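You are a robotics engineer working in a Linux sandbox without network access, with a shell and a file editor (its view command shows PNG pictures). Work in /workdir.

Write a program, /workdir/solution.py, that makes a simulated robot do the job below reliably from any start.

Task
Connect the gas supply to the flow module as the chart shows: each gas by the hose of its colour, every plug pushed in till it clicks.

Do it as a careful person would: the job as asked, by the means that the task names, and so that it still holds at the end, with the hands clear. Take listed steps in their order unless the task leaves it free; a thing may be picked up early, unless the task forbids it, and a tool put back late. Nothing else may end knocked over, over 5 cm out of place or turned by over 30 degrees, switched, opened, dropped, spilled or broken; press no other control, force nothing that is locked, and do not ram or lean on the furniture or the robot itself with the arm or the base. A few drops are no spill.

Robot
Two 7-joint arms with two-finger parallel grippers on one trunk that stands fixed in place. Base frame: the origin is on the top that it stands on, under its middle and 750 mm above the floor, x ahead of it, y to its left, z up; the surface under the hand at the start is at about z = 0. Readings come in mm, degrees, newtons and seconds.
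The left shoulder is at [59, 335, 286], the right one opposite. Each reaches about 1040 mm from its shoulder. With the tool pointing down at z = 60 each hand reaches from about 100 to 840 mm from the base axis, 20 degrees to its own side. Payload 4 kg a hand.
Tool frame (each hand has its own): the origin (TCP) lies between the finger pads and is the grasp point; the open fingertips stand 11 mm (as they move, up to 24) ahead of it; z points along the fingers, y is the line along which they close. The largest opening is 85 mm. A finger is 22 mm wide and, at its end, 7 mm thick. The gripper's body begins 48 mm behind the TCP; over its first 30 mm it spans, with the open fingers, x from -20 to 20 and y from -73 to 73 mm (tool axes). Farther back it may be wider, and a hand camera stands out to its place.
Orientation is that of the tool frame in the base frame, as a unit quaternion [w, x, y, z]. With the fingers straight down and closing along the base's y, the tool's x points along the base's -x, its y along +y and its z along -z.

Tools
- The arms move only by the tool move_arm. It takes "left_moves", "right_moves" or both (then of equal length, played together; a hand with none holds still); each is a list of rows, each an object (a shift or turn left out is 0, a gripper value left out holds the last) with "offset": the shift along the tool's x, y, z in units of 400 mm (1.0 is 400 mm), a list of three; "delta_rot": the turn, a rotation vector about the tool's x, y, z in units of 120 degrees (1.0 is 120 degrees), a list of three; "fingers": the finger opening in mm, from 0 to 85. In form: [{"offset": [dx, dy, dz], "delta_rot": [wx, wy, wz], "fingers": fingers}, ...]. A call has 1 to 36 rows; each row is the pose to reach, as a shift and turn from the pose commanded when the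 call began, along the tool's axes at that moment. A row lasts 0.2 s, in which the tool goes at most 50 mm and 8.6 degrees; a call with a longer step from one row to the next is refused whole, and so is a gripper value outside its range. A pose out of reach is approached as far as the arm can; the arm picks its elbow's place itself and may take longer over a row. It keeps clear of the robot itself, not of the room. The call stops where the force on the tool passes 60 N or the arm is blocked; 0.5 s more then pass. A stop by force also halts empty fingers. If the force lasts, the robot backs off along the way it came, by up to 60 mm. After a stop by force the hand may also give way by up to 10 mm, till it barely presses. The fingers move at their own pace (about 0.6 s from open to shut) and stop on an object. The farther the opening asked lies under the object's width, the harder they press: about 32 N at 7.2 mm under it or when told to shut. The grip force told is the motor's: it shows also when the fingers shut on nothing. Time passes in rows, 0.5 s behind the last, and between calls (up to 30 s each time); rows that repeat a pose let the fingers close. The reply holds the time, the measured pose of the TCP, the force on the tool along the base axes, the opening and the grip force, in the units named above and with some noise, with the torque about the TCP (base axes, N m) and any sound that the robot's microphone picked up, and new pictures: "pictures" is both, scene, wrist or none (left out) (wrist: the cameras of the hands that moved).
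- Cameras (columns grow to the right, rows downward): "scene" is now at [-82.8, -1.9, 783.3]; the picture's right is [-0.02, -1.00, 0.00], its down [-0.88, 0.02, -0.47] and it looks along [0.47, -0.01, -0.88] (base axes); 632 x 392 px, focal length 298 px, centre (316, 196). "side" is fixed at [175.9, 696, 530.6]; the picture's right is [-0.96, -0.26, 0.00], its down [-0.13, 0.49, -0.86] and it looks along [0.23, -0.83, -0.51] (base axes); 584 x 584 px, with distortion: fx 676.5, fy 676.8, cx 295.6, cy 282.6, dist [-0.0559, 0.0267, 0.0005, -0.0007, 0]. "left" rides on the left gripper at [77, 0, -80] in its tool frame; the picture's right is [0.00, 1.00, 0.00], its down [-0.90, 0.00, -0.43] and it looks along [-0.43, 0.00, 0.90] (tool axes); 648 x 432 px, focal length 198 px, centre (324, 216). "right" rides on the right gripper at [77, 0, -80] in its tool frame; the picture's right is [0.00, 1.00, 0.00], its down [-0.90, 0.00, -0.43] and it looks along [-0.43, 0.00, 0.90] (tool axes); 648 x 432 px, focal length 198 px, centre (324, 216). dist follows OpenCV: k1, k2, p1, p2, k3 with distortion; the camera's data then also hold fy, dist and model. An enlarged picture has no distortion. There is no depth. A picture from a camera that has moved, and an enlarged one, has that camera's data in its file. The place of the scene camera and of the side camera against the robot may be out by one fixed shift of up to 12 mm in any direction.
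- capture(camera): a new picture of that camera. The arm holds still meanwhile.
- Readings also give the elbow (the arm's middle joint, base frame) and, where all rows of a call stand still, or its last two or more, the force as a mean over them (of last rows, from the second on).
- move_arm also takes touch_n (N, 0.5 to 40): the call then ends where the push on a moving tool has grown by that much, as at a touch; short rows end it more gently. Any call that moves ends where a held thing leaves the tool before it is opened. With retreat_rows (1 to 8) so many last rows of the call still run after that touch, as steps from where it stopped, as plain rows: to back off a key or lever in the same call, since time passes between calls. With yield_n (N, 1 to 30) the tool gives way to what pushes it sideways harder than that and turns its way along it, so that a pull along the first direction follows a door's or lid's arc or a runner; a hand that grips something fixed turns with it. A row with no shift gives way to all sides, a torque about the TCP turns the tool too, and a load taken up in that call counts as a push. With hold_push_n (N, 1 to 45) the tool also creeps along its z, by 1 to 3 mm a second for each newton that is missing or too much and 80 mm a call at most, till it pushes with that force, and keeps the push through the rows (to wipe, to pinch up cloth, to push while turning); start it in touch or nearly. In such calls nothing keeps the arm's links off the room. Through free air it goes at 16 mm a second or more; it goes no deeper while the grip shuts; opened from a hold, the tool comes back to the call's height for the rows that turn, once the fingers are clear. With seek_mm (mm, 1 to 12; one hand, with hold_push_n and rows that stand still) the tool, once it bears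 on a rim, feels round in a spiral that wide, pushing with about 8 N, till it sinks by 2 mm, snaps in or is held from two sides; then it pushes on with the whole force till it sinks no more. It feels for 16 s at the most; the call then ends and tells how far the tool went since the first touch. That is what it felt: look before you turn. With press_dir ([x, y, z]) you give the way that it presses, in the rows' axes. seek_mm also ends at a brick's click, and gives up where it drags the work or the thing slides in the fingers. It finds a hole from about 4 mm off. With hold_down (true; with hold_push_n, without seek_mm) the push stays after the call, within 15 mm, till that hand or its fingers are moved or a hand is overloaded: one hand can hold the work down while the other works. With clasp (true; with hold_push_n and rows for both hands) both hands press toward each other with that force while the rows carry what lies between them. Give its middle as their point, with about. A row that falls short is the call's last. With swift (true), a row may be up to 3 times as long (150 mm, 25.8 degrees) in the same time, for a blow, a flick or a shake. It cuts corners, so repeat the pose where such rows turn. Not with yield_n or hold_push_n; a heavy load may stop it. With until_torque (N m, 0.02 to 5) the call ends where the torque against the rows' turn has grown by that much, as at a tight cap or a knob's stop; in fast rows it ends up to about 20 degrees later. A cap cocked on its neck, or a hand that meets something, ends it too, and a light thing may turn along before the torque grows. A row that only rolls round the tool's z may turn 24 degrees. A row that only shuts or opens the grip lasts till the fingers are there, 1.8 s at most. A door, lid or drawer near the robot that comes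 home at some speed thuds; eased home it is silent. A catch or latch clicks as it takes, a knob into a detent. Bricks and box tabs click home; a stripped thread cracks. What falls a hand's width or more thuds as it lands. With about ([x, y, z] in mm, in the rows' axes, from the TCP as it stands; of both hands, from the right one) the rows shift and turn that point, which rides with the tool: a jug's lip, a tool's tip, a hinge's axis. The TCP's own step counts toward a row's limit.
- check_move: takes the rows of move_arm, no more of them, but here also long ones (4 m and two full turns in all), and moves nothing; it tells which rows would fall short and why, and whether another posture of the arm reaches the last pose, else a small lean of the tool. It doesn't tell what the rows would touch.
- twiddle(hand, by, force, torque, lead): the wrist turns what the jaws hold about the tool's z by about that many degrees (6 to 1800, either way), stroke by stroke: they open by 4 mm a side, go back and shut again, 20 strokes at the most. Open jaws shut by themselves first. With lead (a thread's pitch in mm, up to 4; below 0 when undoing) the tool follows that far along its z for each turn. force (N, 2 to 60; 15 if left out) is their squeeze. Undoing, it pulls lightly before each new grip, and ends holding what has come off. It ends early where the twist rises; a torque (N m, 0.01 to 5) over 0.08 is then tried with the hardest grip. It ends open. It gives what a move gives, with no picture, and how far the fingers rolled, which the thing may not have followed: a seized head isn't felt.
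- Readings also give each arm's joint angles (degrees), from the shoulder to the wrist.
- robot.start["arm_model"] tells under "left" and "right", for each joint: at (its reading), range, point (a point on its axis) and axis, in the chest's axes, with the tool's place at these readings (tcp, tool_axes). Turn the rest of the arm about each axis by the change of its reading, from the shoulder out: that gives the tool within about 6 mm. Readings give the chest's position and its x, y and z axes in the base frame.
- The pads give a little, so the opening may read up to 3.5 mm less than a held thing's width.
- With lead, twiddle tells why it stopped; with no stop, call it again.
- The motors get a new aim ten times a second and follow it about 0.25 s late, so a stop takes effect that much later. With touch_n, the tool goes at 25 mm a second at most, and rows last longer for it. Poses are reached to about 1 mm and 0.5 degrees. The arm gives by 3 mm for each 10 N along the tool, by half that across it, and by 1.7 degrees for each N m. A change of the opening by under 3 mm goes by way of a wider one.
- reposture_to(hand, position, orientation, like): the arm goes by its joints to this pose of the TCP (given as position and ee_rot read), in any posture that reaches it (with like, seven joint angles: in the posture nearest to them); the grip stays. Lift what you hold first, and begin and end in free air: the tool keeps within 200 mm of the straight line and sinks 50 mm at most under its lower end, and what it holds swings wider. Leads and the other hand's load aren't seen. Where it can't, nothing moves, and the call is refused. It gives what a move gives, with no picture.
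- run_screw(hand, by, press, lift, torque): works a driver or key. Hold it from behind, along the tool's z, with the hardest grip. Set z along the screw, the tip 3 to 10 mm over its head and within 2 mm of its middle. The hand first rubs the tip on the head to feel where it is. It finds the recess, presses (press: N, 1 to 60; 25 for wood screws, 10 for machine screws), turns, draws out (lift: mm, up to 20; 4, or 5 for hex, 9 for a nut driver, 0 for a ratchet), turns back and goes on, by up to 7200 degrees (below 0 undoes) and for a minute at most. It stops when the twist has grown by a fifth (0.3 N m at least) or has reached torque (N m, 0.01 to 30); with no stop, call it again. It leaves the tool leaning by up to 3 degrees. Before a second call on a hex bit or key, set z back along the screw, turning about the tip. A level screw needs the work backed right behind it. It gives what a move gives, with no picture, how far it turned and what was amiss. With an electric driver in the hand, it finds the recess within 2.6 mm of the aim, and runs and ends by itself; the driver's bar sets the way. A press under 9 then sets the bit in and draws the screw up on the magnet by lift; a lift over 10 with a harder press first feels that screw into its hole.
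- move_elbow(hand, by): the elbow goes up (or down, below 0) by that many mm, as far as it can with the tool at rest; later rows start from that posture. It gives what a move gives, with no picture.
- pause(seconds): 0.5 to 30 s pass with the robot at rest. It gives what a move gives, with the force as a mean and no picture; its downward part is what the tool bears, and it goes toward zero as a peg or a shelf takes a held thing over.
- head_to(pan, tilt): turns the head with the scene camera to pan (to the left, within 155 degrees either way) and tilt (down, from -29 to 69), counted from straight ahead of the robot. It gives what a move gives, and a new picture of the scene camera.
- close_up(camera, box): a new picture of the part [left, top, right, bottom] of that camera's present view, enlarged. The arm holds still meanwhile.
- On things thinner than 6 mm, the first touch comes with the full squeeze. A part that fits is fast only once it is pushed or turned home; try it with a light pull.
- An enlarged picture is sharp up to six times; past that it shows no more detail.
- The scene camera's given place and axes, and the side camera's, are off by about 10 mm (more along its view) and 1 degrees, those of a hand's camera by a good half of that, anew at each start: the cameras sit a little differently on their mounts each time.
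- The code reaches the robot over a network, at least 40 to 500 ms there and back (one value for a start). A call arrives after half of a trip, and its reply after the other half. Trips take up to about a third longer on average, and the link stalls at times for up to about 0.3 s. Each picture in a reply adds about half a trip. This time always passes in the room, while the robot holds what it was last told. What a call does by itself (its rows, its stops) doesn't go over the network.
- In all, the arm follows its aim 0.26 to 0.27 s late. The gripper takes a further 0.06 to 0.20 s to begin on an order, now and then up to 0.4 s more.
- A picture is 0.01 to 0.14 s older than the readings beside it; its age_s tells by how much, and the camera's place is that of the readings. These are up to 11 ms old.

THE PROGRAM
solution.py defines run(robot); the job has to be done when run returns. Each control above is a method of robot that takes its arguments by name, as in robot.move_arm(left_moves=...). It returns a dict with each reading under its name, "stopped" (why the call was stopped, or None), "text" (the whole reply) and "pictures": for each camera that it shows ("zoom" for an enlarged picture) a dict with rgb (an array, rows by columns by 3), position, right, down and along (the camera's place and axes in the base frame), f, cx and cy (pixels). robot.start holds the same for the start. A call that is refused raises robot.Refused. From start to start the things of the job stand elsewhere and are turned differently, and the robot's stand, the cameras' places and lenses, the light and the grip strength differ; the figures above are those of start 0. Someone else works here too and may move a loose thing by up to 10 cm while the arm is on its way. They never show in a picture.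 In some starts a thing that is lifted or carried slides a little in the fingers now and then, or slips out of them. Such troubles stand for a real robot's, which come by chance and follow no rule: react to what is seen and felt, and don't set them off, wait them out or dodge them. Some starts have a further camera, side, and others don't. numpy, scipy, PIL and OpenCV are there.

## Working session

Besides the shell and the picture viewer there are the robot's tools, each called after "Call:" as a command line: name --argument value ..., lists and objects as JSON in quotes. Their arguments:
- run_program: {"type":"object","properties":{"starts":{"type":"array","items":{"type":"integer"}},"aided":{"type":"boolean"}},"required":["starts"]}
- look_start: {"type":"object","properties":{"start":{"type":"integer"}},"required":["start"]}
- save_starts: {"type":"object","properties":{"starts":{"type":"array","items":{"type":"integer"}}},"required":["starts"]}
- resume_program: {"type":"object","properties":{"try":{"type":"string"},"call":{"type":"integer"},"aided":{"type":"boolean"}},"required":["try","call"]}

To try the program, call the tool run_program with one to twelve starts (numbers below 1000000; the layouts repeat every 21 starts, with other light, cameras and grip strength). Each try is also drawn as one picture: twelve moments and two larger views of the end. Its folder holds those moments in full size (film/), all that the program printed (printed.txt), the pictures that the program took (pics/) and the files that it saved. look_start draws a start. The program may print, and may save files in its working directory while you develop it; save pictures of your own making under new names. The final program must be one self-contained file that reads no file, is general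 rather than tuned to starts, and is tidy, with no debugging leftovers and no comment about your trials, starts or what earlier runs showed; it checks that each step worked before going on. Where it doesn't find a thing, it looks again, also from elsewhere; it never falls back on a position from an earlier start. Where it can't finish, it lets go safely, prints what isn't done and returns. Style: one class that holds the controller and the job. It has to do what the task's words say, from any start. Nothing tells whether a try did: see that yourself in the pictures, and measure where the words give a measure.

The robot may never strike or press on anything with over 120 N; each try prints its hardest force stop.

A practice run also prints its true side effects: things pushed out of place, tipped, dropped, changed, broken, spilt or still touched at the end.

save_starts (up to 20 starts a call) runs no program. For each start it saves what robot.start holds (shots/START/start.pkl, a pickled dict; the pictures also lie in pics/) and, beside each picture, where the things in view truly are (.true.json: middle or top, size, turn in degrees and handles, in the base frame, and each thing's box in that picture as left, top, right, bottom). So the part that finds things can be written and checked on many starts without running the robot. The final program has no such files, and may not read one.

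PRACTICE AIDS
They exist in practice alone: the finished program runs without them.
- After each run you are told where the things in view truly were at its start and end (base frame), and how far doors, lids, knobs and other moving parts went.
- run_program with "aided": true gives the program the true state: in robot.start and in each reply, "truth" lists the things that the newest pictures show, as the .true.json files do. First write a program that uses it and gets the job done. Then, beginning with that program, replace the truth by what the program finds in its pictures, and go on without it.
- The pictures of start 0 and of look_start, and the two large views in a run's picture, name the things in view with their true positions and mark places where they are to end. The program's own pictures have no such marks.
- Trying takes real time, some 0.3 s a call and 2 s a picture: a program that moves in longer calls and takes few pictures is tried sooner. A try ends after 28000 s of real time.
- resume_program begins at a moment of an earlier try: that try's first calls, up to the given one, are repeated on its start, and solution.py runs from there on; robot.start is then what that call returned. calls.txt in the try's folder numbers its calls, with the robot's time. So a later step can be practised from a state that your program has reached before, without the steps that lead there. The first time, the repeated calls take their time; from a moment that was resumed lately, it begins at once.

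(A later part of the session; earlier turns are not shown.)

```bash
cd /workdir/dev; sed -n 760,1050p main.py; cat dbg.py
```

```text
        face = self.boxes[:, 0].mean()
        self.bring(self.hand, np.array([face - distance, y, 375, 0, tilt, 0.]), 85)
        xs = (rear, (face + rear) / 2, face + 40)
        views = [self.look(grid(xs[k:k + 2], [-15 * side, 490 * side], [0])) for k in (0, 1) for side in (1, -1)]
        return top_view(views, (xs[0], -520), (xs[2], 520), 1.)

    def map_round(self, point, reach):
        low, high = point[:2] - reach, point[:2] + reach
        top = top_view([self.look(grid(*zip(low, high), [PLUG_RADIUS]))], low, high, .5)
        self.white = top.white / top.white.mean()
        return top

    def seated_plugs(self, colour):
        sockets = [self.socket(socket) for socket in self.seated if self.gas[socket] == colour]
        return [stand_in(colour, place - COLLAR_END * heading(yaw), yaw) for place, yaw in sockets]

    def loose_plugs(self, top):
        """The plugs on the map that are not in a socket."""
        plugs = []
        for colour in COLOURS:
            homes = [plug.centre for plug in self.seated_plugs(colour)]
            plugs += [plug for plug in find_plugs(top, colour, homes) if self.from_boxes(plug.centre) > 3][:2 - len(homes)]
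        return plugs

    def hidden_plugs(self, top, plugs):
        """Stand-ins for the plugs that don't show, found by following their hoses."""
        ends = []
        for colour in COLOURS:
            known = self.seated_plugs(colour) + [plug for plug in plugs if plug.colour == colour]
            if len(known) == 1:
                ends.append(far_end(top, known))
            elif not known:
                hose = cv2.GaussianBlur(top.tint[colour], (0, 0), 1.5) * (top.points[..., 0] < self.boxes[:, 0].min() - 10)
                seed = top.points.reshape(-1, 3)[hose.argmax()]
                ends.append(far_end(top, [stand_in(colour, seed + HOSE_START * heading(yaw), yaw) for yaw in range(0, 360, 45)]))
        return [end for end in ends if end]

    def socket_for(self, plug, hose, others):
        """The open socket for a plug, and a cost for the other plugs that its hose would then hang over."""
        choices = []
        for socket in {socket for socket, colour in self.gas.items() if colour == plug.colour} - self.seated:
            place = self.socket(socket)[0]
            covers = sum(max(3 - np.linalg.norm((other.centre - place)[:2] / [55, 25]), 0) for other in others)
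            choices.append((covers + np.linalg.norm(place - hose[-1, :3]) / 200, socket, covers))
        return min(choices)[1:]

    def best_grip(self, top, plug, hose, others, socket, hands):
        """The cheapest way for one of these hands to take the plug, without touching anything fixed."""
        grips = grips_on(plug, hose)
        on_sleeve, landings = grips.reaches == 0, grips.places + grips.runs
        clearance = np.minimum(*(self.clearance(poses, grips.openings) for poses in (grips.poses, shifted(grips.poses, grips.runs))))
        grips.costs += crowding(top, grips, plug, hose, others) + np.clip(12 - clearance, 0, None) / 12
        place, yaw = self.socket(socket)
        choices = []
        for hand in hands:
            poses, spare = within_wrist_range(hand, grips.poses)
            spare_at_socket = within_wrist_range(hand, np.array([[*(place - 60 * heading(yaw)), yaw, GRIP_TILT, 0]]))[1]
            costs = (grips.costs + np.clip(60 - spare, 0, None) / 30 + on_sleeve * np.clip(40 - spare_at_socket, 0, 30) / 40
                     + np.abs(poses[:, 3] - self.aim[self.hand][3]) / 300 + .2 * (hand != self.hand))
            for earlier in self.tried:
                if np.linalg.norm(earlier.plug.centre - plug.centre) < 15:
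                    alike = np.linalg.norm(landings - earlier.place - earlier.run, axis=1) < 14
                    costs += .7 * (on_sleeve == (earlier.reach == 0)) + alike * (.8 + .4 * (hand == earlier.hand))
            costs[(clearance < 3) | (spare < 15)] = np.inf
            k = costs.argmin()
            choices.append(SimpleNamespace(plug=plug, socket=socket, hand=hand, place=grips.places[k], pose=poses[k],
                                           opening=grips.openings[k], reach=grips.reaches[k], run=grips.runs[k],
                                           line=grips.lines[k], cost=costs[k]))
        return min(choices, key=lambda grip: grip.cost)

    def next_grip(self, top, plugs):
        """The grip to make next. Plugs close to the boxes go first, before hoses cover them; then begun hoses."""
        grips = []
        for plug in plugs:
            hose, others = trace_hose(top, plug), [other for other in plugs if other is not plug]
            socket, covers = self.socket_for(plug, hose, others)
            grip = self.best_grip(top, plug, hose, others, socket, HANDS)
            distance = self.from_boxes(plug.centre)
            begun = bool(self.seated_plugs(plug.colour)) + any(last.plug.colour == plug.colour for last in self.tried[-1:])
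            grip.rank = (grip.cost / 2 + distance / 120 - 4 * (distance < 70) - .8 * begun + covers * (grip.reach == 0)
                         + 2 * max(1.4 - plug.score, 0))
            grips.append(grip)
        return min((grip for grip in grips if np.isfinite(grip.rank)), key=lambda grip: grip.rank, default=None)

    # ---- Handling a plug

    def refined(self, grip):
        """The grip as a close look from above shows it; None if the plug or the hose has left."""
        top, colour = self.map_round(grip.place, 75), grip.plug.colour
        if grip.reach:
            offsets = np.arange(-14, 14.5, .5)
            shifts = np.outer(offsets, heading(grip.pose[3] + 90))
            tint = sample(top, top.tint[colour], grip.place + shifts[:, None] + np.outer(np.arange(-9, 10), heading(grip.line)))
            match = ndimage.gaussian_filter1d(tint.mean(1), 3) - np.abs(offsets) / 80
            grip.pose = shifted(grip.pose, shifts[match.argmax()])
            return grip if match.max() > .2 and self.clearance(grip.pose[None], grip.opening)[0] > 1 else None
        plugs = sorted(self.loose_plugs(top), key=lambda plug: np.linalg.norm(plug.centre - grip.place) + 100 * (plug.colour != colour))
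        if not plugs or plugs[0].colour != colour or np.linalg.norm(plugs[0].centre - grip.place) > 35:
            return None
        grip = self.best_grip(top, plugs[0], trace_hose(top, plugs[0], 9), plugs[1:], grip.socket, [self.hand])
        return grip if np.isfinite(grip.cost) else None

    def take(self, grip):
        """Lower the open fingers, run them in and shut them. True if they hold what they should."""
        pose = shifted(grip.pose, -self.pad_offset[self.hand] * heading(grip.pose[3] + 90))
        landing = shifted(pose, grip.run)
        self.move(raised(landing, 70), raised(landing, 28), fingers=grip.opening, rest=1)
        if not self.ease(raised(landing, 1), raised(pose, 1)) and grip.run.any():
            self.ease(raised(pose, self.aim[self.hand][2] - pose[2] + .5), raised(pose, 1), force=7)
        if self.aim[self.hand][2] - pose[2] < (3.2 if grip.reach else 7.5):
            if (.8 < self.grip() < 9) if grip.reach else (11 < self.grip() < 19):
                return True
        self.let_go(grip.opening)
        return False

    def hold_seen(self, colour, expected):
        """How the plug sits in the fingers now; None if it is gone or sits too badly to be pushed in."""
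        if not 11 < self.width < 15.5:
            return None
        lens = remounted(self.lens[self.hand], self.fix[self.hand])
        view = self.zoom(self.hand, lens, project(lens, expected[:3] + grid([-38, 28], [-20, 20], [-4, 4])))
        view.eye, view.axes = lens.eye, lens.axes
        view.image = view.image / self.white / np.percentile(view.image, 75)
        hold = fit_hold(view, colour, expected)
        if hold is None or not (hold[0] + 1 < hold[3] < 28 and -12.5 < hold[0] < 6.5):
            return None
        self.pad_offset[self.hand] = hold[1]
        return hold

    def push(self, yaw, force, search):
        """Push the held plug along its axis, feeling round that far for the hole. True if it clicked."""
        way = tool_axes(self.aim[self.hand]).T @ heading(yaw)
        self.play({self.hand: [self.aim[self.hand]]}, rest=1, hold_push_n=force, press_dir=way.tolist(), seek_mm=search)
        return 'snap' in str(self.reading.get('heard'))

    def insert(self, colour, socket, hold):
        """Carry the held plug to its socket and push it in. True if it is home."""
        place, yaw = self.socket(socket)

        def before(gap, height=place[2]):
            return carrying(hold, np.append(place[:2], height) - (PIN_END + gap) * heading(yaw), yaw)

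        if not self.move(before(35, CARRY_HEIGHT), before(22, CARRY_HEIGHT - 10), step=30., rest=0):
            return False
        for width in (4, 5, 6):
            self.move(before(12), step=15.)
            hold = self.hold_seen(colour, hold)
            if hold is None:
                return False
            self.move(before(2), step=5.)
            clicked = self.push(yaw, PUSH, width)
            pose = self.aim[self.hand]
            gap = (place - pose[:3] - tool_axes(pose) @ hold[:3]) @ heading(yaw) - COLLAR_END
            if not clicked and gap < 8:
                clicked = self.push(yaw, HARD_PUSH, 1)
            if clicked:
                return True
        self.move(before(12), step=15.)
        return False

    def lay_down(self, top, grip):
        """Bring the held plug, or drag it by its held hose, to a free place nearby where it can be taken."""
        start = self.aim[self.hand]
        room = cv2.distanceTransform((top.coloured < .45).astype(np.uint8), cv2.DIST_L2, 3) * top.scale
        options = grid(np.arange(110, self.boxes[:, 0].min() - 70, 14), np.arange(-340, 341, 14), [PLUG_RADIUS],
                       [0] if grip.reach else np.arange(-90, 91, 45))
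        spots, back = options[:, :3], grip.plug.centre - options[:, :3]
        lines = np.degrees(np.arctan2(back[:, 1], back[:, 0])) if grip.reach else options[:, 3]
        yaws = grip.pose[3] + np.clip(wrap(lines - grip.line), -80, 80) if grip.reach else lines
        poses, spare = within_wrist_range(self.hand, touching(spots, yaws, grip.pose[4] + 0 * yaws))
        ends = spots + grip.reach * heading(lines)
        free = np.minimum([sample(top, room, ends + along * heading(lines)) for along in (-12, 0, 12, 24, 40, 55)], 22)
        costs = (np.linalg.norm(spots[:, :2] - start[:2], axis=1) / 80 + np.abs(wrap(lines - grip.line)) / 120
                 - free[:4].min(0) / 6 - free.min(0) / 20)
        costs += 100 * ((self.clearance(poses, 26) < 12) | (spare < 25) | (np.abs(poses[:, 3] - start[3]) > 200))
        costs += 5 * (np.linalg.norm(back, axis=1) < 1.35 * grip.reach)
        for ahead, weight in ((0, 10), (45, 2)):
            costs += weight * (self.clearance(touching(ends + ahead * heading(lines), lines, GRIP_TILT + 0 * lines), 26) < 25)
        for other in self.seated_plugs(grip.plug.colour):
            costs += 100 * (np.linalg.norm(spots - other.centre, axis=1) > HOSE_LENGTH - 90 - grip.reach)
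        pose = poses[costs.argmin()]
        height = max(start[2] - pose[2], 20) if grip.reach else CARRY_HEIGHT - PLUG_RADIUS
        self.move(raised(start, pose[2] + height - start[2]), step=20., rest=0)
        if not self.ease(raised(pose, height)):
            pose = raised(self.aim[self.hand], -height)
        if self.width > .8 and self.clearance(pose[None], 26)[0] > 3:
            self.move(raised(pose, 20), step=20., rest=0)
            self.ease(raised(pose, 1.5))
        self.let_go()

    def handle(self, top, grip):
        """Make one grip, and with it either connect the plug or lay it where it is easier to take."""
        closer = self.refined(grip) if self.bring(grip.hand, raised(grip.pose, 110), grip.opening) else None
        self.tried.append(closer or grip)
        if closer is None or not self.in_reach(closer.pose) or not self.take(closer):
            return
        grip, pose = closer, self.aim[self.hand]
        if grip.reach == 0:
            back = shifted(pose, -32 * heading(pose[3]))
            lift = back if self.clearance(back[None], 14)[0] > 5 else pose
            self.move(raised(lift, 4), raised(lift, CARRY_HEIGHT - PLUG_RADIUS), step=20., rest=1)
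            expected = np.append((grip.plug.centre - pose[:3]) @ tool_axes(pose) * [1, 0, 1], pose[4])
            hold = self.hold_seen(grip.plug.colour, expected) if pose[2] - grip.pose[2] < 3.2 else None
            if hold is not None and self.insert(grip.plug.colour, grip.socket, hold):
                self.seated.add(grip.socket)
                self.tried.pop()
                self.let_go()
                return
        if self.width > .8:
            self.lay_down(top, grip)
        else:
            self.let_go()

    # ---- Checking

    def press_home(self, socket, gap):
        """Take a plug that stands out of its socket by the sleeve, and push it in."""
        place, yaw = self.socket(socket)
        hold = np.array([0, 0, FINGERTIP - 4.5, GRIP_TILT])
        pose = carrying(hold, place - (COLLAR_END + gap) * heading(yaw), yaw)
        self.move(raised(pose, 60), raised(pose, 15), fingers=28, step=30., rest=0)
        if self.ease(pose) and 11 < self.grip() < 19:
            self.push(yaw, HARD_PUSH, 1)
        self.let_go()

    def inspect(self, index):
        """Look closely at one box, note which plugs are in it and press home any that stand out. True if none did."""
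        box = self.boxes[index]
        self.bring(self.hand, np.array([*(box[:3] - 55 * heading(box[3]) + [0, 0, 130]), box[3], 0., 0.]), 85)
        top = self.map_round(box[:3] - 30 * heading(box[3]), np.array([65, 150]))
        gaps = {(index, k): socket_gap(top, self.gas[index, k], *self.socket((index, k))) for k in range(5)}
        self.seated = (self.seated - set(gaps)) | {socket for socket, gap in gaps.items() if gap is not None}
        standing_out = {socket: gap for socket, gap in gaps.items()
                        if gap is not None and gap > (3.5 if socket in self.pressed else 1.8)}
        for socket, gap in standing_out.items():
            self.press_home(socket, gap)
            self.pressed.add(socket)
        return not standing_out

    # ---- The job

    def prepare(self):
        """Read the chart and find the sockets. Gives what is amiss, or None."""
        self.park_both()
        numbers = self.read_chart()
        if not numbers:
            return 'the chart could not be read'
        for hand in HANDS:
            if not any(self.calibrate(hand) for _ in range(2)):
                return 'the sockets could not be found'
        if not any(self.assign_gases(numbers) for _ in range(2)):
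            return 'the colours of the outlets could not be told'
        return None

    def connect_all(self):
        """Connect plug after plug, looking afresh each time. Gives what is amiss, or None."""
        fruitless = 0
        for _ in range(MOST_STEPS):
            if len(self.seated) == len(self.gas) or self.heard_pop or fruitless == 2:
                self.heard_pop = False
                if all([self.inspect(0), self.inspect(1)]) and len(self.seated) == len(self.gas):
                    return None
            if len(self.seated) == len(self.gas):
                continue
            top = self.survey(*VIEWPOINTS[fruitless])
            plugs = self.loose_plugs(top)
            grip = self.next_grip(top, plugs + (self.hidden_plugs(top, plugs) if fruitless > 1 else []))
            fruitless = 0 if grip else fruitless + 1
            if grip:
                self.handle(top, grip)
            elif fruitless == len(VIEWPOINTS):
                break
        missing = [f"{colour} to {('the supply', f'inlet {socket[1] + 1}')[socket[0]]}"
                   for socket, colour in self.gas.items() if socket not in self.seated]
        return 'not connected: ' + ', '.join(missing) if missing else 'a plug may not be fully home'

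    def run(self):
        try:
            trouble = self.prepare() or self.connect_all()
        except self.robot.Refused as refusal:
            trouble = f'the robot refused a call ({refusal})'
            if self.hand:
                self.let_go()
        self.park_both()
        print(f'Not done: {trouble}.' if trouble else 'All five hoses are connected.')


def run(robot):
    HoseJob(robot).run()


# ---- development logging (not part of the final program)
import pickle as _pk, time as _t
np.set_printoptions(precision=1, suppress=True, linewidth=220)
_L = open('log.txt', 'w', buffering=1); _N = [0]; _J = [None]
def _log(*a):
    j = _J[0]; print(f"[{j.reading['clock']:.0f}]" if j else '', *a, file=_L)
def _g(g):
    return None if g is None else f"{g.plug.colour} at {g.plug.centre[:2]} yaw {g.plug.yaw:.0f} sc {g.plug.score:.2f} -> {g.socket} {g.hand} reach {g.reach:.0f} pose {g.pose} open {g.opening:.0f} cost {g.cost:.2f} run {g.run @ heading(g.line):.0f}"
def _save(name, im):
    _N[0] += 1; n = f'd{_N[0]:03d}_{name}.jpg'; cv2.imwrite(n, im); return n
def _map(top, plugs, g):
    im = np.clip(top.image[:, :, ::-1] * 150, 0, 255).astype(np.uint8).copy()
    for p in plugs:
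        cv2.arrowedLine(im, project(top, p.centre).astype(int), project(top, p.centre + 33 * heading(p.yaw)).astype(int), (255, 0, 255), 1, tipLength=.3)
    if g is not None:
        for s in (1, -1):
            c = grid([-11, 11], [s * g.opening / 2, s * (g.opening / 2 + 7)], [23.6])[[0, 1, 3, 2]] @ tool_axes(g.pose).T + g.pose[:3] + g.run
            cv2.polylines(im, [project(top, c).astype(np.int32)], True, (255, 255, 255), 1)
    return im
def _wrap(name, after):
    f = getattr(HoseJob, name)
    def w(self, *a, **k):
        _J[0] = self; r = f(self, *a, **k); after(self, r, *a, **k); return r
    setattr(HoseJob, name, w)
def _play(s, r, paths, **k):
    R = s.reading
    if not r or R.get('heard'):
        _log('   play', 'ok' if r else 'STOP', str(R['stopped'])[:110], 'heard', R.get('heard'), {h: (s.aim[h] - p[-1]) for h, p in paths.items()}, {h: R[h + '_ft_force'] for h in paths})
    for h in paths:
        if abs(R[h + '_joint angles'][6]) > 168 or R[h + '_joint angles'][5] < 0: _log('   joints', h, R[h + '_joint angles'])
_wrap('play', _play)
_wrap('calibrate', lambda s, r, h: _log('calibrate', h, r, s.fix[h], s.boxes_seen_by.get(h, np.zeros(1)).ravel()))
_wrap('prepare', lambda s, r: _log('prepare', r, [c for _, c in sorted(s.gas.items())]))
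_wrap('next_grip', lambda s, r, top, plugs: _log(f'NEXT seated {len(s.seated)} loose {len(plugs)}', _g(r), _save('map', _map(top, plugs, r))))
_wrap('map_round', lambda s, r, *a: setattr(s, '_top', r))
_wrap('refined', lambda s, r, g: _log(' refined', _g(r), _save('near', _map(s._top, [r.plug] if r else [], r))))
_wrap('ease', lambda s, r, *g, **k: r or _log(' ease', (s.aim[s.hand] - g[-1])[:3]))
_wrap('grip', lambda s, r: _log(' grip', r))
_wrap('take', lambda s, r, g: _log(' take', r))
_wrap('in_reach', lambda s, r, *a: r or _log(' NOT in reach', a))
_wrap('hold_seen', lambda s, r, c, e: _log(' hold', r, 'exp', e, 'w', s.width))
_wrap('push', lambda s, r, yaw, f, k: _log(' push', r, f, k, s.reading.get(f'the {s.hand} tool went since the first touch'), s.aim[s.hand]))
_wrap('insert', lambda s, r, c, so, h: _log(' INSERT', c, so, r))
_wrap('lay_down', lambda s, r, *a: _log(' LAID', s.aim[s.hand]))
_wrap('press_home', lambda s, r, so, g: _log(' PRESS', so, g))
_wrap('inspect', lambda s, r, i: _log(' INSPECT', i, r, [None if g is None else round(float(g), 1) for g in (socket_gap(s._top, s.gas[i, k], *s.socket((i, k))) for k in range(5))], _save('insp', _map(s._top, [], None))))
_wrap('survey', lambda s, r, *a: _pk.dump((np.clip(r.image * 100, 0, 255).astype(np.uint8), r.eye, r.points[0, 0], s.boxes, s.seated, s.gas, s.hand), open(f'top{_N[0] + 1:03d}.pkl', 'wb')))
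MOST_STEPS = 24
_wrap('bring', lambda s, r, h, p, f: (r and np.abs(np.array(s.reading[h + '_joint angles']) - postures(h, p[None])[0]).max() < 30) or _log(' bring', r, h, p, s.reading[h + '_joint angles']))
```

```bash
cd /workdir/dev; cp main.py main_v4.py; cat main.py dbg.py > ../solution.py
```

```text
(no output)
```

Call:
run_program --starts '[0,1,19,5,6,8]'

```text
start 0: the program ran to its end; ended at 1177 s after 562 calls; force stops 2, the hardest at 73 N; side effects: gas red hose is still touched; picture: runs/014_start0/film.png
truly, at the start (base frame, mm): brown hose middle [336.0, -364.0, 4.0]; brown hose plug middle [327.0, -201.0, 7.0], turned -58.0 degrees; brown hose plug middle [369.0, -202.0, 7.0], turned -30.0 degrees; red hose middle [368.0, 268.0, 3.0]; red hose plug middle [338.0, 107.0, 7.0], turned -3.0 degrees; red hose plug middle [378.0, 105.0, 7.0], turned -3.0 degrees; blue hose middle [336.0, -249.0, 3.0]; blue hose plug middle [275.0, -98.0, 7.0], turned 11.0 degrees; blue hose plug middle [314.0, -85.0, 7.0], turned 16.0 degrees; green hose middle [327.0, 100.0, 4.0]; green hose plug middle [373.0, -22.0, 7.0], turned -19.0 degrees; green hose plug middle [409.0, -35.0, 7.0], turned 160.0 degrees; yellow hose middle [221.0, 111.0, 3.0]; yellow hose plug middle [152.0, -38.0, 7.0], turned 162.0 degrees; yellow hose plug middle [190.0, -50.0, 7.0], turned 162.0 degrees
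truly, at the end (base frame, mm): brown hose middle [383.0, 108.0, 30.0]; brown hose plug middle [412.0, 247.0, 40.0], turned -91.0 degrees; brown hose plug middle [413.0, -129.0, 40.0], turned 87.0 degrees; red hose middle [328.0, -19.0, 127.0]; red hose plug middle [409.0, -217.0, 44.0], turned 39.0 degrees; red hose plug middle [410.0, 198.0, 42.0], turned 67.0 degrees; blue hose middle [270.0, 8.0, 23.0]; blue hose plug middle [412.0, 155.0, 40.0], turned 90.0 degrees; blue hose plug middle [413.0, -83.0, 40.0], turned 91.0 degrees; green hose middle [337.0, -91.0, 36.0]; green hose plug middle [413.0, -267.0, 40.0], turned 90.0 degrees; green hose plug middle [413.0, 109.0, 40.0], turned 91.0 degrees; yellow hose middle [274.0, -233.0, 30.0]; yellow hose plug middle [413.0, -175.0, 40.0], turned -22.0 degrees; yellow hose plug middle [212.0, -57.0, 7.0], turned 168.0 degrees; red banded collection tube middle [358.0, -565.0, 48.0], turned -90.0 degrees
Not done: not connected: yellow to the supply.

start 1: the program ran to its end; ended at 632 s after 341 calls; force stops 0; side effects: none; picture: runs/014_start1/film.png
truly, at the start (base frame, mm): brown hose middle [296.0, -279.0, 3.0]; brown hose plug middle [253.0, -121.0, 7.0], turned 8.0 degrees; brown hose plug middle [293.0, -115.0, 7.0], turned -174.0 degrees; red hose middle [386.0, 195.0, 3.0]; red hose plug middle [410.0, 36.0, 7.0], turned 11.0 degrees; red hose plug middle [451.0, 42.0, 7.0], turned 15.0 degrees; blue hose middle [443.0, -318.0, 3.0]; blue hose plug middle [385.0, -179.0, 7.0], turned 38.0 degrees; blue hose plug middle [417.0, -154.0, 7.0], turned -143.0 degrees; green hose middle [351.0, 251.0, 5.0]; green hose plug middle [305.0, 90.0, 7.0], turned -15.0 degrees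; green hose plug middle [342.0, 94.0, 7.0], turned -13.0 degrees; yellow hose middle [122.0, 92.0, 3.0]; yellow hose plug middle [112.0, -71.0, 7.0], turned -176.0 degrees; yellow hose plug middle [152.0, -68.0, 7.0], turned -176.0 degrees; green banded collection tube middle [446.0, -565.0, 48.0], turned -90.0 degrees
truly, at the end (base frame, mm): brown hose middle [391.0, 86.0, 21.0]; brown hose plug middle [463.0, 247.0, 40.0], turned 97.0 degrees; brown hose plug middle [463.0, -128.0, 40.0], turned -138.0 degrees; red hose middle [381.0, -11.0, 21.0]; red hose plug middle [463.0, 201.0, 40.0], turned 95.0 degrees; red hose plug middle [463.0, -220.0, 40.0], turned 91.0 degrees; blue hose middle [407.0, 34.0, 17.0]; blue hose plug middle [463.0, -83.0, 40.0], turned -89.0 degrees; blue hose plug middle [463.0, 155.0, 40.0], turned -93.0 degrees; green hose middle [392.0, -25.0, 24.0]; green hose plug middle [463.0, -267.0, 41.0], turned -89.0 degrees; green hose plug middle [463.0, 109.0, 41.0], turned 69.0 degrees; yellow hose middle [313.0, -53.0, 17.0]; yellow hose plug middle [463.0, -175.0, 40.0], turned -72.0 degrees; yellow hose plug middle [463.0, 63.0, 41.0], turned 15.0 degrees; purple banded collection tube middle [370.0, -565.0, 48.0], turned -90.0 degrees
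All five hoses are connected.

start 19: the program ran to its end; ended at 747 s after 426 calls; force stops 0; side effects: none; picture: runs/014_start19/film.png
truly, at the start (base frame, mm): brown hose middle [224.0, -302.0, 3.0]; brown hose plug middle [207.0, -139.0, 7.0], turned -1.0 degrees; brown hose plug middle [247.0, -139.0, 7.0], turned 177.0 degrees; red hose middle [428.0, 151.0, 4.0]; red hose plug middle [424.0, 2.0, 7.0], turned 163.0 degrees; red hose plug middle [463.0, -10.0, 7.0], turned -14.0 degrees; blue hose middle [321.0, -287.0, 3.0]; blue hose plug middle [332.0, -123.0, 7.0], turned -11.0 degrees; blue hose plug middle [371.0, -131.0, 7.0], turned 169.0 degrees; green hose middle [367.0, 120.0, 3.0]; green hose plug middle [289.0, -25.0, 7.0], turned -21.0 degrees; green hose plug middle [326.0, -39.0, 7.0], turned 157.0 degrees; yellow hose middle [48.0, 80.0, 3.0]; yellow hose plug middle [118.0, -68.0, 7.0], turned -148.0 degrees; yellow hose plug middle [152.0, -47.0, 7.0], turned -148.0 degrees
truly, at the end (base frame, mm): brown hose middle [359.0, 55.0, 26.0]; brown hose plug middle [463.0, 247.0, 40.0], turned -87.0 degrees; brown hose plug middle [462.0, -129.0, 40.0], turned 89.0 degrees; red hose middle [348.0, -23.0, 18.0]; red hose plug middle [463.0, -220.0, 40.0], turned -92.0 degrees; red hose plug middle [463.0, 201.0, 40.0], turned -92.0 degrees; blue hose middle [318.0, 34.0, 13.0]; blue hose plug middle [461.0, 155.0, 40.0], turned 93.0 degrees; blue hose plug middle [463.0, -83.0, 40.0], turned 90.0 degrees; green hose middle [348.0, -49.0, 20.0]; green hose plug middle [463.0, -267.0, 41.0], turned -83.0 degrees; green hose plug middle [462.0, 109.0, 40.0], turned -88.0 degrees; yellow hose middle [339.0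, -11.0, 20.0]; yellow hose plug middle [463.0, -175.0, 40.0], turned -90.0 degrees; yellow hose plug middle [463.0, 63.0, 40.0], turned 89.0 degrees; purple banded collection tube middle [370.0, -565.0, 48.0], turned -90.0 degrees
All five hoses are connected.

start 5: the program ran to its end; ended at 536 s after 322 calls; force stops 0; side effects: none; picture: runs/014_start5/film.png
truly, at the start (base frame, mm): brown hose middle [310.0, -173.0, 3.0]; brown hose plug middle [210.0, -43.0, 7.0], turned 30.0 degrees; brown hose plug middle [246.0, -22.0, 7.0], turned -152.0 degrees; red hose middle [356.0, 232.0, 3.0]; red hose plug middle [352.0, 72.0, 7.0], turned 4.0 degrees; red hose plug middle [394.0, 69.0, 7.0], turned 7.0 degrees; blue hose middle [370.0, -199.0, 4.0]; blue hose plug middle [320.0, -46.0, 7.0], turned 13.0 degrees; blue hose plug middle [362.0, -36.0, 7.0], turned -167.0 degrees; green hose middle [268.0, 234.0, 5.0]; green hose plug middle [267.0, 68.0, 7.0], turned -179.0 degrees; green hose plug middle [308.0, 78.0, 7.0], turned -172.0 degrees; yellow hose middle [264.0, 225.0, 5.0]; yellow hose plug middle [170.0, 88.0, 7.0], turned 153.0 degrees; yellow hose plug middle [209.0, 74.0, 7.0], turned 153.0 degrees
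truly, at the end (base frame, mm): brown hose middle [294.0, 57.0, 20.0]; brown hose plug middle [413.0, 247.0, 40.0], turned -90.0 degrees; brown hose plug middle [413.0, -129.0, 40.0], turned 90.0 degrees; red hose middle [349.0, 5.0, 31.0]; red hose plug middle [413.0, -220.0, 40.0], turned 89.0 degrees; red hose plug middle [413.0, 201.0, 40.0], turned -88.0 degrees; blue hose middle [263.0, 28.0, 14.0]; blue hose plug middle [413.0, 155.0, 40.0], turned -86.0 degrees; blue hose plug middle [413.0, -83.0, 40.0], turned 89.0 degrees; green hose middle [333.0, -42.0, 22.0]; green hose plug middle [413.0, -267.0, 41.0], turned 75.0 degrees; green hose plug middle [413.0, 109.0, 41.0], turned 89.0 degrees; yellow hose middle [338.0, 18.0, 28.0]; yellow hose plug middle [413.0, 63.0, 40.0], turned 90.0 degrees; yellow hose plug middle [413.0, -174.0, 40.0], turned -89.0 degrees; red banded collection tube middle [358.0, -565.0, 48.0], turned -90.0 degrees
All five hoses are connected.

start 6: the program ran to its end; ended at 858 s after 482 calls; force stops 0; side effects: none; picture: runs/014_start6/film.png
truly, at the start (base frame, mm): brown hose middle [163.0, -365.0, 3.0]; brown hose plug middle [193.0, -204.0, 7.0], turned -18.0 degrees; brown hose plug middle [232.0, -217.0, 7.0], turned 160.0 degrees; red hose middle [290.0, 116.0, 3.0]; red hose plug middle [221.0, -40.0, 7.0], turned -16.0 degrees; red hose plug middle [263.0, -39.0, 7.0], turned -21.0 degrees; blue hose middle [355.0, -228.0, 3.0]; blue hose plug middle [340.0, -73.0, 7.0], turned 15.0 degrees; blue hose plug middle [379.0, -63.0, 7.0], turned -166.0 degrees; green hose middle [380.0, 179.0, 3.0]; green hose plug middle [324.0, 27.0, 7.0], turned -25.0 degrees; green hose plug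 middle [362.0, 17.0, 7.0], turned -9.0 degrees; yellow hose middle [304.0, 191.0, 5.0]; yellow hose plug middle [199.0, 62.0, 7.0], turned 150.0 degrees; yellow hose plug middle [236.0, 44.0, 7.0], turned 149.0 degrees
truly, at the end (base frame, mm): brown hose middle [331.0, 45.0, 30.0]; brown hose plug middle [413.0, -129.0, 40.0], turned 92.0 degrees; brown hose plug middle [413.0, 247.0, 40.0], turned -90.0 degrees; red hose middle [349.0, 1.0, 23.0]; red hose plug middle [413.0, 201.0, 40.0], turned 90.0 degrees; red hose plug middle [413.0, -221.0, 40.0], turned -90.0 degrees; blue hose middle [346.0, -23.0, 27.0]; blue hose plug middle [413.0, -83.0, 40.0], turned -90.0 degrees; blue hose plug middle [413.0, 155.0, 40.0], turned -91.0 degrees; green hose middle [338.0, -62.0, 25.0]; green hose plug middle [413.0, -267.0, 40.0], turned 92.0 degrees; green hose plug middle [412.0, 109.0, 40.0], turned -94.0 degrees; yellow hose middle [307.0, 5.0, 17.0]; yellow hose plug middle [413.0, -175.0, 40.0], turned -90.0 degrees; yellow hose plug middle [413.0, 63.0, 40.0], turned -89.0 degrees; red banded collection tube middle [358.0, -565.0, 48.0], turned -90.0 degrees
Not done: a plug may not be fully home.

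start 8: the program ran to its end; ended at 923 s after 474 calls; force stops 0; side effects: none; picture: runs/014_start8/film.png
truly, at the start (base frame, mm): brown hose middle [301.0, -293.0, 4.0]; brown hose plug middle [188.0, -175.0, 7.0], turned -134.0 degrees; brown hose plug middle [220.0, -151.0, 7.0], turned -129.0 degrees; red hose middle [375.0, 231.0, 3.0]; red hose plug middle [347.0, 70.0, 7.0], turned 177.0 degrees; red hose plug middle [387.0, 68.0, 7.0], turned -2.0 degrees; blue hose middle [256.0, -177.0, 3.0]; blue hose plug middle [338.0, -35.0, 7.0], turned -37.0 degrees; blue hose plug middle [370.0, -59.0, 7.0], turned -36.0 degrees; green hose middle [271.0, 154.0, 3.0]; green hose plug middle [251.0, -9.0, 7.0], turned 0.0 degrees; green hose plug middle [290.0, -9.0, 7.0], turned 178.0 degrees; yellow hose middle [79.0, 79.0, 3.0]; yellow hose plug middle [137.0, -74.0, 7.0], turned -152.0 degrees; yellow hose plug middle [173.0, -55.0, 7.0], turned -152.0 degrees
truly, at the end (base frame, mm): brown hose middle [290.0, 42.0, 26.0]; brown hose plug middle [413.0, 247.0, 40.0], turned 91.0 degrees; brown hose plug middle [413.0, -129.0, 40.0], turned -95.0 degrees; red hose middle [237.0, 139.0, 12.0]; red hose plug middle [413.0, 201.0, 40.0], turned -88.0 degrees; red hose plug middle [250.0, -19.0, 7.0], turned 58.0 degrees; blue hose middle [276.0, 62.0, 15.0]; blue hose plug middle [413.0, 155.0, 40.0], turned -76.0 degrees; blue hose plug middle [413.0, -83.0, 40.0], turned 80.0 degrees; green hose middle [296.0, -67.0, 18.0]; green hose plug middle [413.0, -267.0, 40.0], turned 103.0 degrees; green hose plug middle [413.0, 109.0, 40.0], turned -90.0 degrees; yellow hose middle [279.0, -56.0, 23.0]; yellow hose plug middle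 [412.0, 63.0, 40.0], turned -84.0 degrees; yellow hose plug middle [412.0, -175.0, 40.0], turned -92.0 degrees; red banded collection tube middle [358.0, -565.0, 48.0], turned -90.0 degrees
Not done: not connected: red to inlet 4.
```

```bash
cd /workdir/dev; cat lg.py; python lg.py ../runs/014_start0
```

```text
import sys,re
# compact log view: lg.py run from to
L=open(sys.argv[1]+'/log.txt').read().split('\n'); a=float(sys.argv[2]) if len(sys.argv)>2 else 0; b=float(sys.argv[3]) if len(sys.argv)>3 else 1e9
out=[]
for l in L:
    m=re.match(r'\[(\d+)\] +(.*)',l)
    if not m: continue
    t=int(m[1]); x=re.sub(r'\s+',' ',m[2]).replace('[ ','[').replace(' ]',']')
    if not a<=t<=b or x.startswith(('survey gaps','calibrate','prepare')): continue
    if x.startswith('play STOP') and ('as much as was asked' in x or 'heard snap' in x): continue
    if x.startswith('NEXT'):
        m=re.match(r'NEXT seated (\d+) loose (\d+) (\w+) at \[(\S+) (\S+)\] yaw (\S+) sc (\S+) -> \((\d), (\d)\) (\w+) reach (\S+) pose \[\S+ \S+ \S+ (\S+) (\S+) \S+\] open \S+ cost (\S+) run \S+ d(\d+)',x)
        out.append('\n'+(f'{t} s{m[1]}l{m[2]} {m[3]}({float(m[4]):.0f},{float(m[5]):.0f},{m[6]})>{m[8]}{m[9]} {m[10][0].upper()} r{m[11]} y{float(m[12]):.0f} c{float(m[14]):.1f} d{m[15]}' if m else f'{t} {x}'))
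    elif x.startswith('refined'): out.append('ref '+('None' if 'None' in x else 'r{} o{} c{} u{}'.format(*re.search(r'reach (\S+).*open (\S+) cost (\S+) run (\S+)',x).groups())))
    elif x.startswith('grip'):
        if not (13<float(x.split()[1])<14.5): out.append(x)
    elif x.startswith('hold'): out.append('h'+(re.match(r'hold (\[.*?\])',x)[1] if not x.startswith('hold None') else 'None w'+x.split()[-1]))
    elif x.startswith('push'): out.append('push '+x.split()[1][0]+('' if x.split()[1]=='True' else str(re.findall(r'\[.*?\]',x)[:1])))
    elif x.startswith('INSERT'): out.append('INS '+x.split()[-1])
    elif x.startswith('LAID'): out.append('LAID '+','.join(f'{float(v):.0f}' for v in x[6:-1].split()[:4]))
    elif x.startswith('play'): out.append(re.sub(r'array|heard None|stopped in row \d+ \(\w+ hand\):|\'','',x)[5:150])
    elif x.startswith('touch'): 
        if abs(float(x.split()[1]))>2: out.append(x)
    elif x.startswith('take'):
        if 'False' in x: out.append(x)
    else: out.append(x[:120])
print(re.sub(r' \| h\[[^]]*\] \| push T \| INS True',' OK',' | '.join(out)).replace('r-0','r0').replace('u-0','u0').replace(' | \n','\n'))

59 s0l10 red(379,112,-92)>01 R r0 y-42 c4.7 d001 | ref r0 o49 c4.40 u0 | h[1.6 -0.3 22.3 18.8] OK
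98 s1l9 green(380,-18,-106)>03 R r84 y-23 c4.9 d003 | ref r84 o28 c4.90 u0 | grip 5.7 | LAID 249,93,152,-26
129 s1l9 brown(369,-208,84)>11 L r0 y54 c4.7 d005 | ref r0 o39 c3.90 u18 | h[1.6 1.3 23.9 19.] | h[1.9 1.3 23.7 19.2] | STOP  the held thing left the tool; the commanded pose is now the measured one  {left: ([8.6, 4. , -1.9, 0.1, 0.4, 0.6])} {left: [-0.7, 0.9, 0.2] | push F['[8.2, 4.9, -1.8]'] | STOP None  {left: ([13.2, 0.1, -0.1, -0.3, -1.1, -0.4])} {left: [-8.0, -1.6, -2.1]} | push F['[0.2, 0.4, 0.2]'] | hNone w0.1 | INS False
195 s1l9 brown(371,-100,49)>11 L r0 y29 c0.6 d007 | ref r0 o30 c0.14 u0 | h[-0.6 1.4 19. 11.] OK
230 s2l8 brown(317,-180,18)>00 L r0 y28 c0.8 d009 | ref r0 o25 c0.25 u0 | h[-4.9 1.3 19.7 6.6] | h[-4.6 1.4 19.5 6.2] | STOP  it sank and bears again, or is held from two sides; the commanded pose is now th  {left: ([14.2, -0.5, -0.5, 0.1, -3.8, 0.5])} {left: [-1.9 | push F['[7.9, -0.2, 0.9]'] | push F['[0.0, 0.1, 0.1]'] | h[-4.2 1.4 19.5 4.4] | STOP  it sank and bears again, or is held from two sides; the commanded pose is now th  {left: ([17.1, -0.1, 1.3, 0.2, -5.4, 0.1])} {left: [-1.3, | push F['[8.7, -0.2, 1.3]'] | push F['[-0.1, 0.1, -0.1]'] | h[-3.4 1.4 19.4 1.2] | STOP  it sank and bears again, or is held from two sides; the commanded pose is now th  {left: ([17.7, 0.3, -0.1, 0.5, -5.7, 0.3])} {left: [-0.1, | push F['[8.0, -0.3, 0.9]'] | push F['[-0.1, 0.1, 0.0]'] | INS False | LAID 280,213,152,90
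348 s2l8 brown(280,217,61)>00 R r0 y51 c1.0 d011 | STOP None  {right: ([-1.2, -6.1, -0.4, -0.2, 0. , -0.2]), left: ([1.2, 1. , -2.4, -0.2, 0. , -0.2])} {right: [-0.7, -1.3, -0.4], left: [-0.2, 1.1 | ref r0 o30 c0.44 u0 | grip 14.5 | hNone w14.5 | LAID 219,201,150,45
387 s2l8 brown(222,202,52)>00 R r0 y42 c0.3 d013 | ref r0 o25 c0.24 u0 | hNone w13.8 | ease [0.5 -0.3 1.1] | LAID 204,231,147,45
420 s2l8 red(333,112,-81)>13 R r0 y-81 c0.3 d015 | ref r0 o25 c0.00 u0 | h[-5.4 -0.3 19.5 6.5] OK
462 s3l7 green(331,34,-80)>03 R r0 y-80 c0.3 d017 | ref r0 o25 c0.01 u0 | ease [0.2 0.5 1.8] | LAID 320,-10,150,-90
501 s3l7 green(322,-14,-97)>03 R r0 y-97 c0.3 d019 | ref r0 o25 c0.00 u0 | h[-1.8 -0.2 19.8 8.] OK
539 s4l6 green(294,-40,-113)>14 R r0 y-113 c0.4 d021 | ref r0 o25 c0.03 u0 | ease [0.7 -0.4 -0.6] | h[-2.5 -0.3 19. 7.9] OK
580 s5l5 blue(321,-106,101)>10 L r0 y111 c1.0 d023 | ref r0 o35 c0.58 u0 | h[-3. 1.4 19.6 5.5] OK
625 s6l4 blue(279,-108,87)>02 L r0 y97 c2.5 d025 | ref r0 o20 c1.76 u42 | h[0.3 1.3 18.4 7.4] OK
665 s7l3 yellow(151,-34,-86)>12 L r0 y-76 c0.4 d027 | ref r0 o25 c0.00 u0 | h[-3.6 1.3 19.5 6.] OK
700 s8l2 yellow(238,-10,-44)>04 L r0 y-44 c1.8 d029 | ref r0 o20 c1.63 u-30 | grip 0.0 | take False
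724 s8l2 yellow(267,-15,42)>04 L r0 y42 c3.3 d031 | ref r0 o20 c3.41 u0 | ease [-0.8 1.1 4.2] | ease [33.7 -31.1 1.3] | ease [-0.2 0.2 2.4] | STOP None  {left: ([6.9, 4.5, -2.8, 0.3, 0.8, -0.2])} {left: [12.4, 1.4, -6.7]} | LAID 229,-21,147,40
755 s8l2 brown(319,85,111)>00 L r0 y111 c4.4 d033 | ref r0 o25 c0.83 u0 | ease [43.9 8.7 -0.6] | ease [-1.3 0.3 13.3] | LAID 308,82,149,123
793 s8l2 brown(287,116,109)>00 L r0 y109 c1.1 d035 | ref r0 o25 c2.57 u-18 | h[-1.6 1.3 20.3 12.6] | h[-1.1 1.8 19.9 13.4] | STOP  it sank and bears again, or is held from two sides; the commanded pose is now th  {left: ([17.2, 4.6, -4.1, -0.4, -5. , 1.1])} {left: [-7.2 | push F['[15.6, 4.3, -3.9]'] | push F['[0.8, -0.2, 1.0]'] | h[-0.7 1.4 19.5 11.6] | STOP  it sank and bears again, or is held from two sides; the commanded pose is now th  {left: ([16.7, 2. , -1.5, -0.4, -3.7, 0.9])} {left: [-2.2 | push F['[5.4, 1.6, -0.5]'] | push F['[0.2, 0.2, -0.2]'] | h[-0.5 1.5 19.2 11.6] | STOP  it sank and bears again, or is held from two sides; the commanded pose is now th  {left: ([20.1, -0.5, 1.8, -2.2, -8.6, 1.])} {left: [-3.1, | push F['[7.0, -0.8, 2.2]'] | push F['[0.3, -0.2, -0.1]'] | INS False | ease [0.6 0.8 0.2] | LAID 334,272,149,90
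919 s8l2 brown(271,191,156)>00 L r0 y156 c1.7 d037 | ref r0 o25 c3.59 u42 | grip 0.1 | take False
952 s8l2 brown(249,134,-163)>00 R r0 y-143 c2.0 d039 | ref r0 o25 c1.35 u-42 | grip 3.2 | take False
991 s8l2 brown(217,130,-174)>00 R r0 y-184 c2.6 d041 | ref r0 o20 c0.29 u0 | h[-3.6 -0.3 18.4 12.4] | h[-2.7 -0.2 17.6 12.6] | STOP  it sank and bears again, or is held from two sides; the commanded pose is now t  {right: ([13.5, 0.3, 1.7, -0.3, -3. , -1.8])} {right: [-0. | push F['[7.0, 0.7, 1.6]'] | push F['[0.0, 0.4, -0.1]'] | STOP None  {right: ([8. , -2.2, -1.3, -0.5, 0.1, 1.])} {right: [-0.1, -0.6, -0.5]} | h[-2.9 -0.3 17.7 12.2] | STOP  it sank and bears again, or is held from two sides; the commanded pose is now t  {right: ([16.2, 0. , 3.6, -0.6, -5.3, -0.1])} {right: [-1. | push F['[5.6, 0.3, 2.8]'] | push T | INS True
1079 s9l1 yellow(241,-20,87)>04 L r0 y77 c5.0 d043 | ref r0 o20 c4.90 u18 | ease [0.3 19.3 1.9] | ease [1.6 2.8 1.] | hNone w13.8 | ease [33.7 -10.1 0.4] | LAID 231,-50,148,88
1121 s9l1 yellow(224,-44,87)>04 L r94 y68 c5.2 d045 | ref r94 o28 c5.25 u0 | take False
1145 s9l1 yellow(224,-44,87)>04 L r0 y67 c5.6 d047 | ref r0 o35 c5.23 u42 | hNone w14.2 | ease [29.2 -21.5 -1.2] | ease [0.5 0.2 0.8] | STOP None  {left: ([7.6, 3.6, -1.9, 0.9, 0.4, -0.3])} {left: [13.8, 1.6, -8.3]} | LAID 216,-70,148,73 | STOP  the force on the tool passed its limit at 73 N (the readings are from after the  {left: ([-100.9, -560.5, -118.5, 0.7, 15.6, -3.3]), right:
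```

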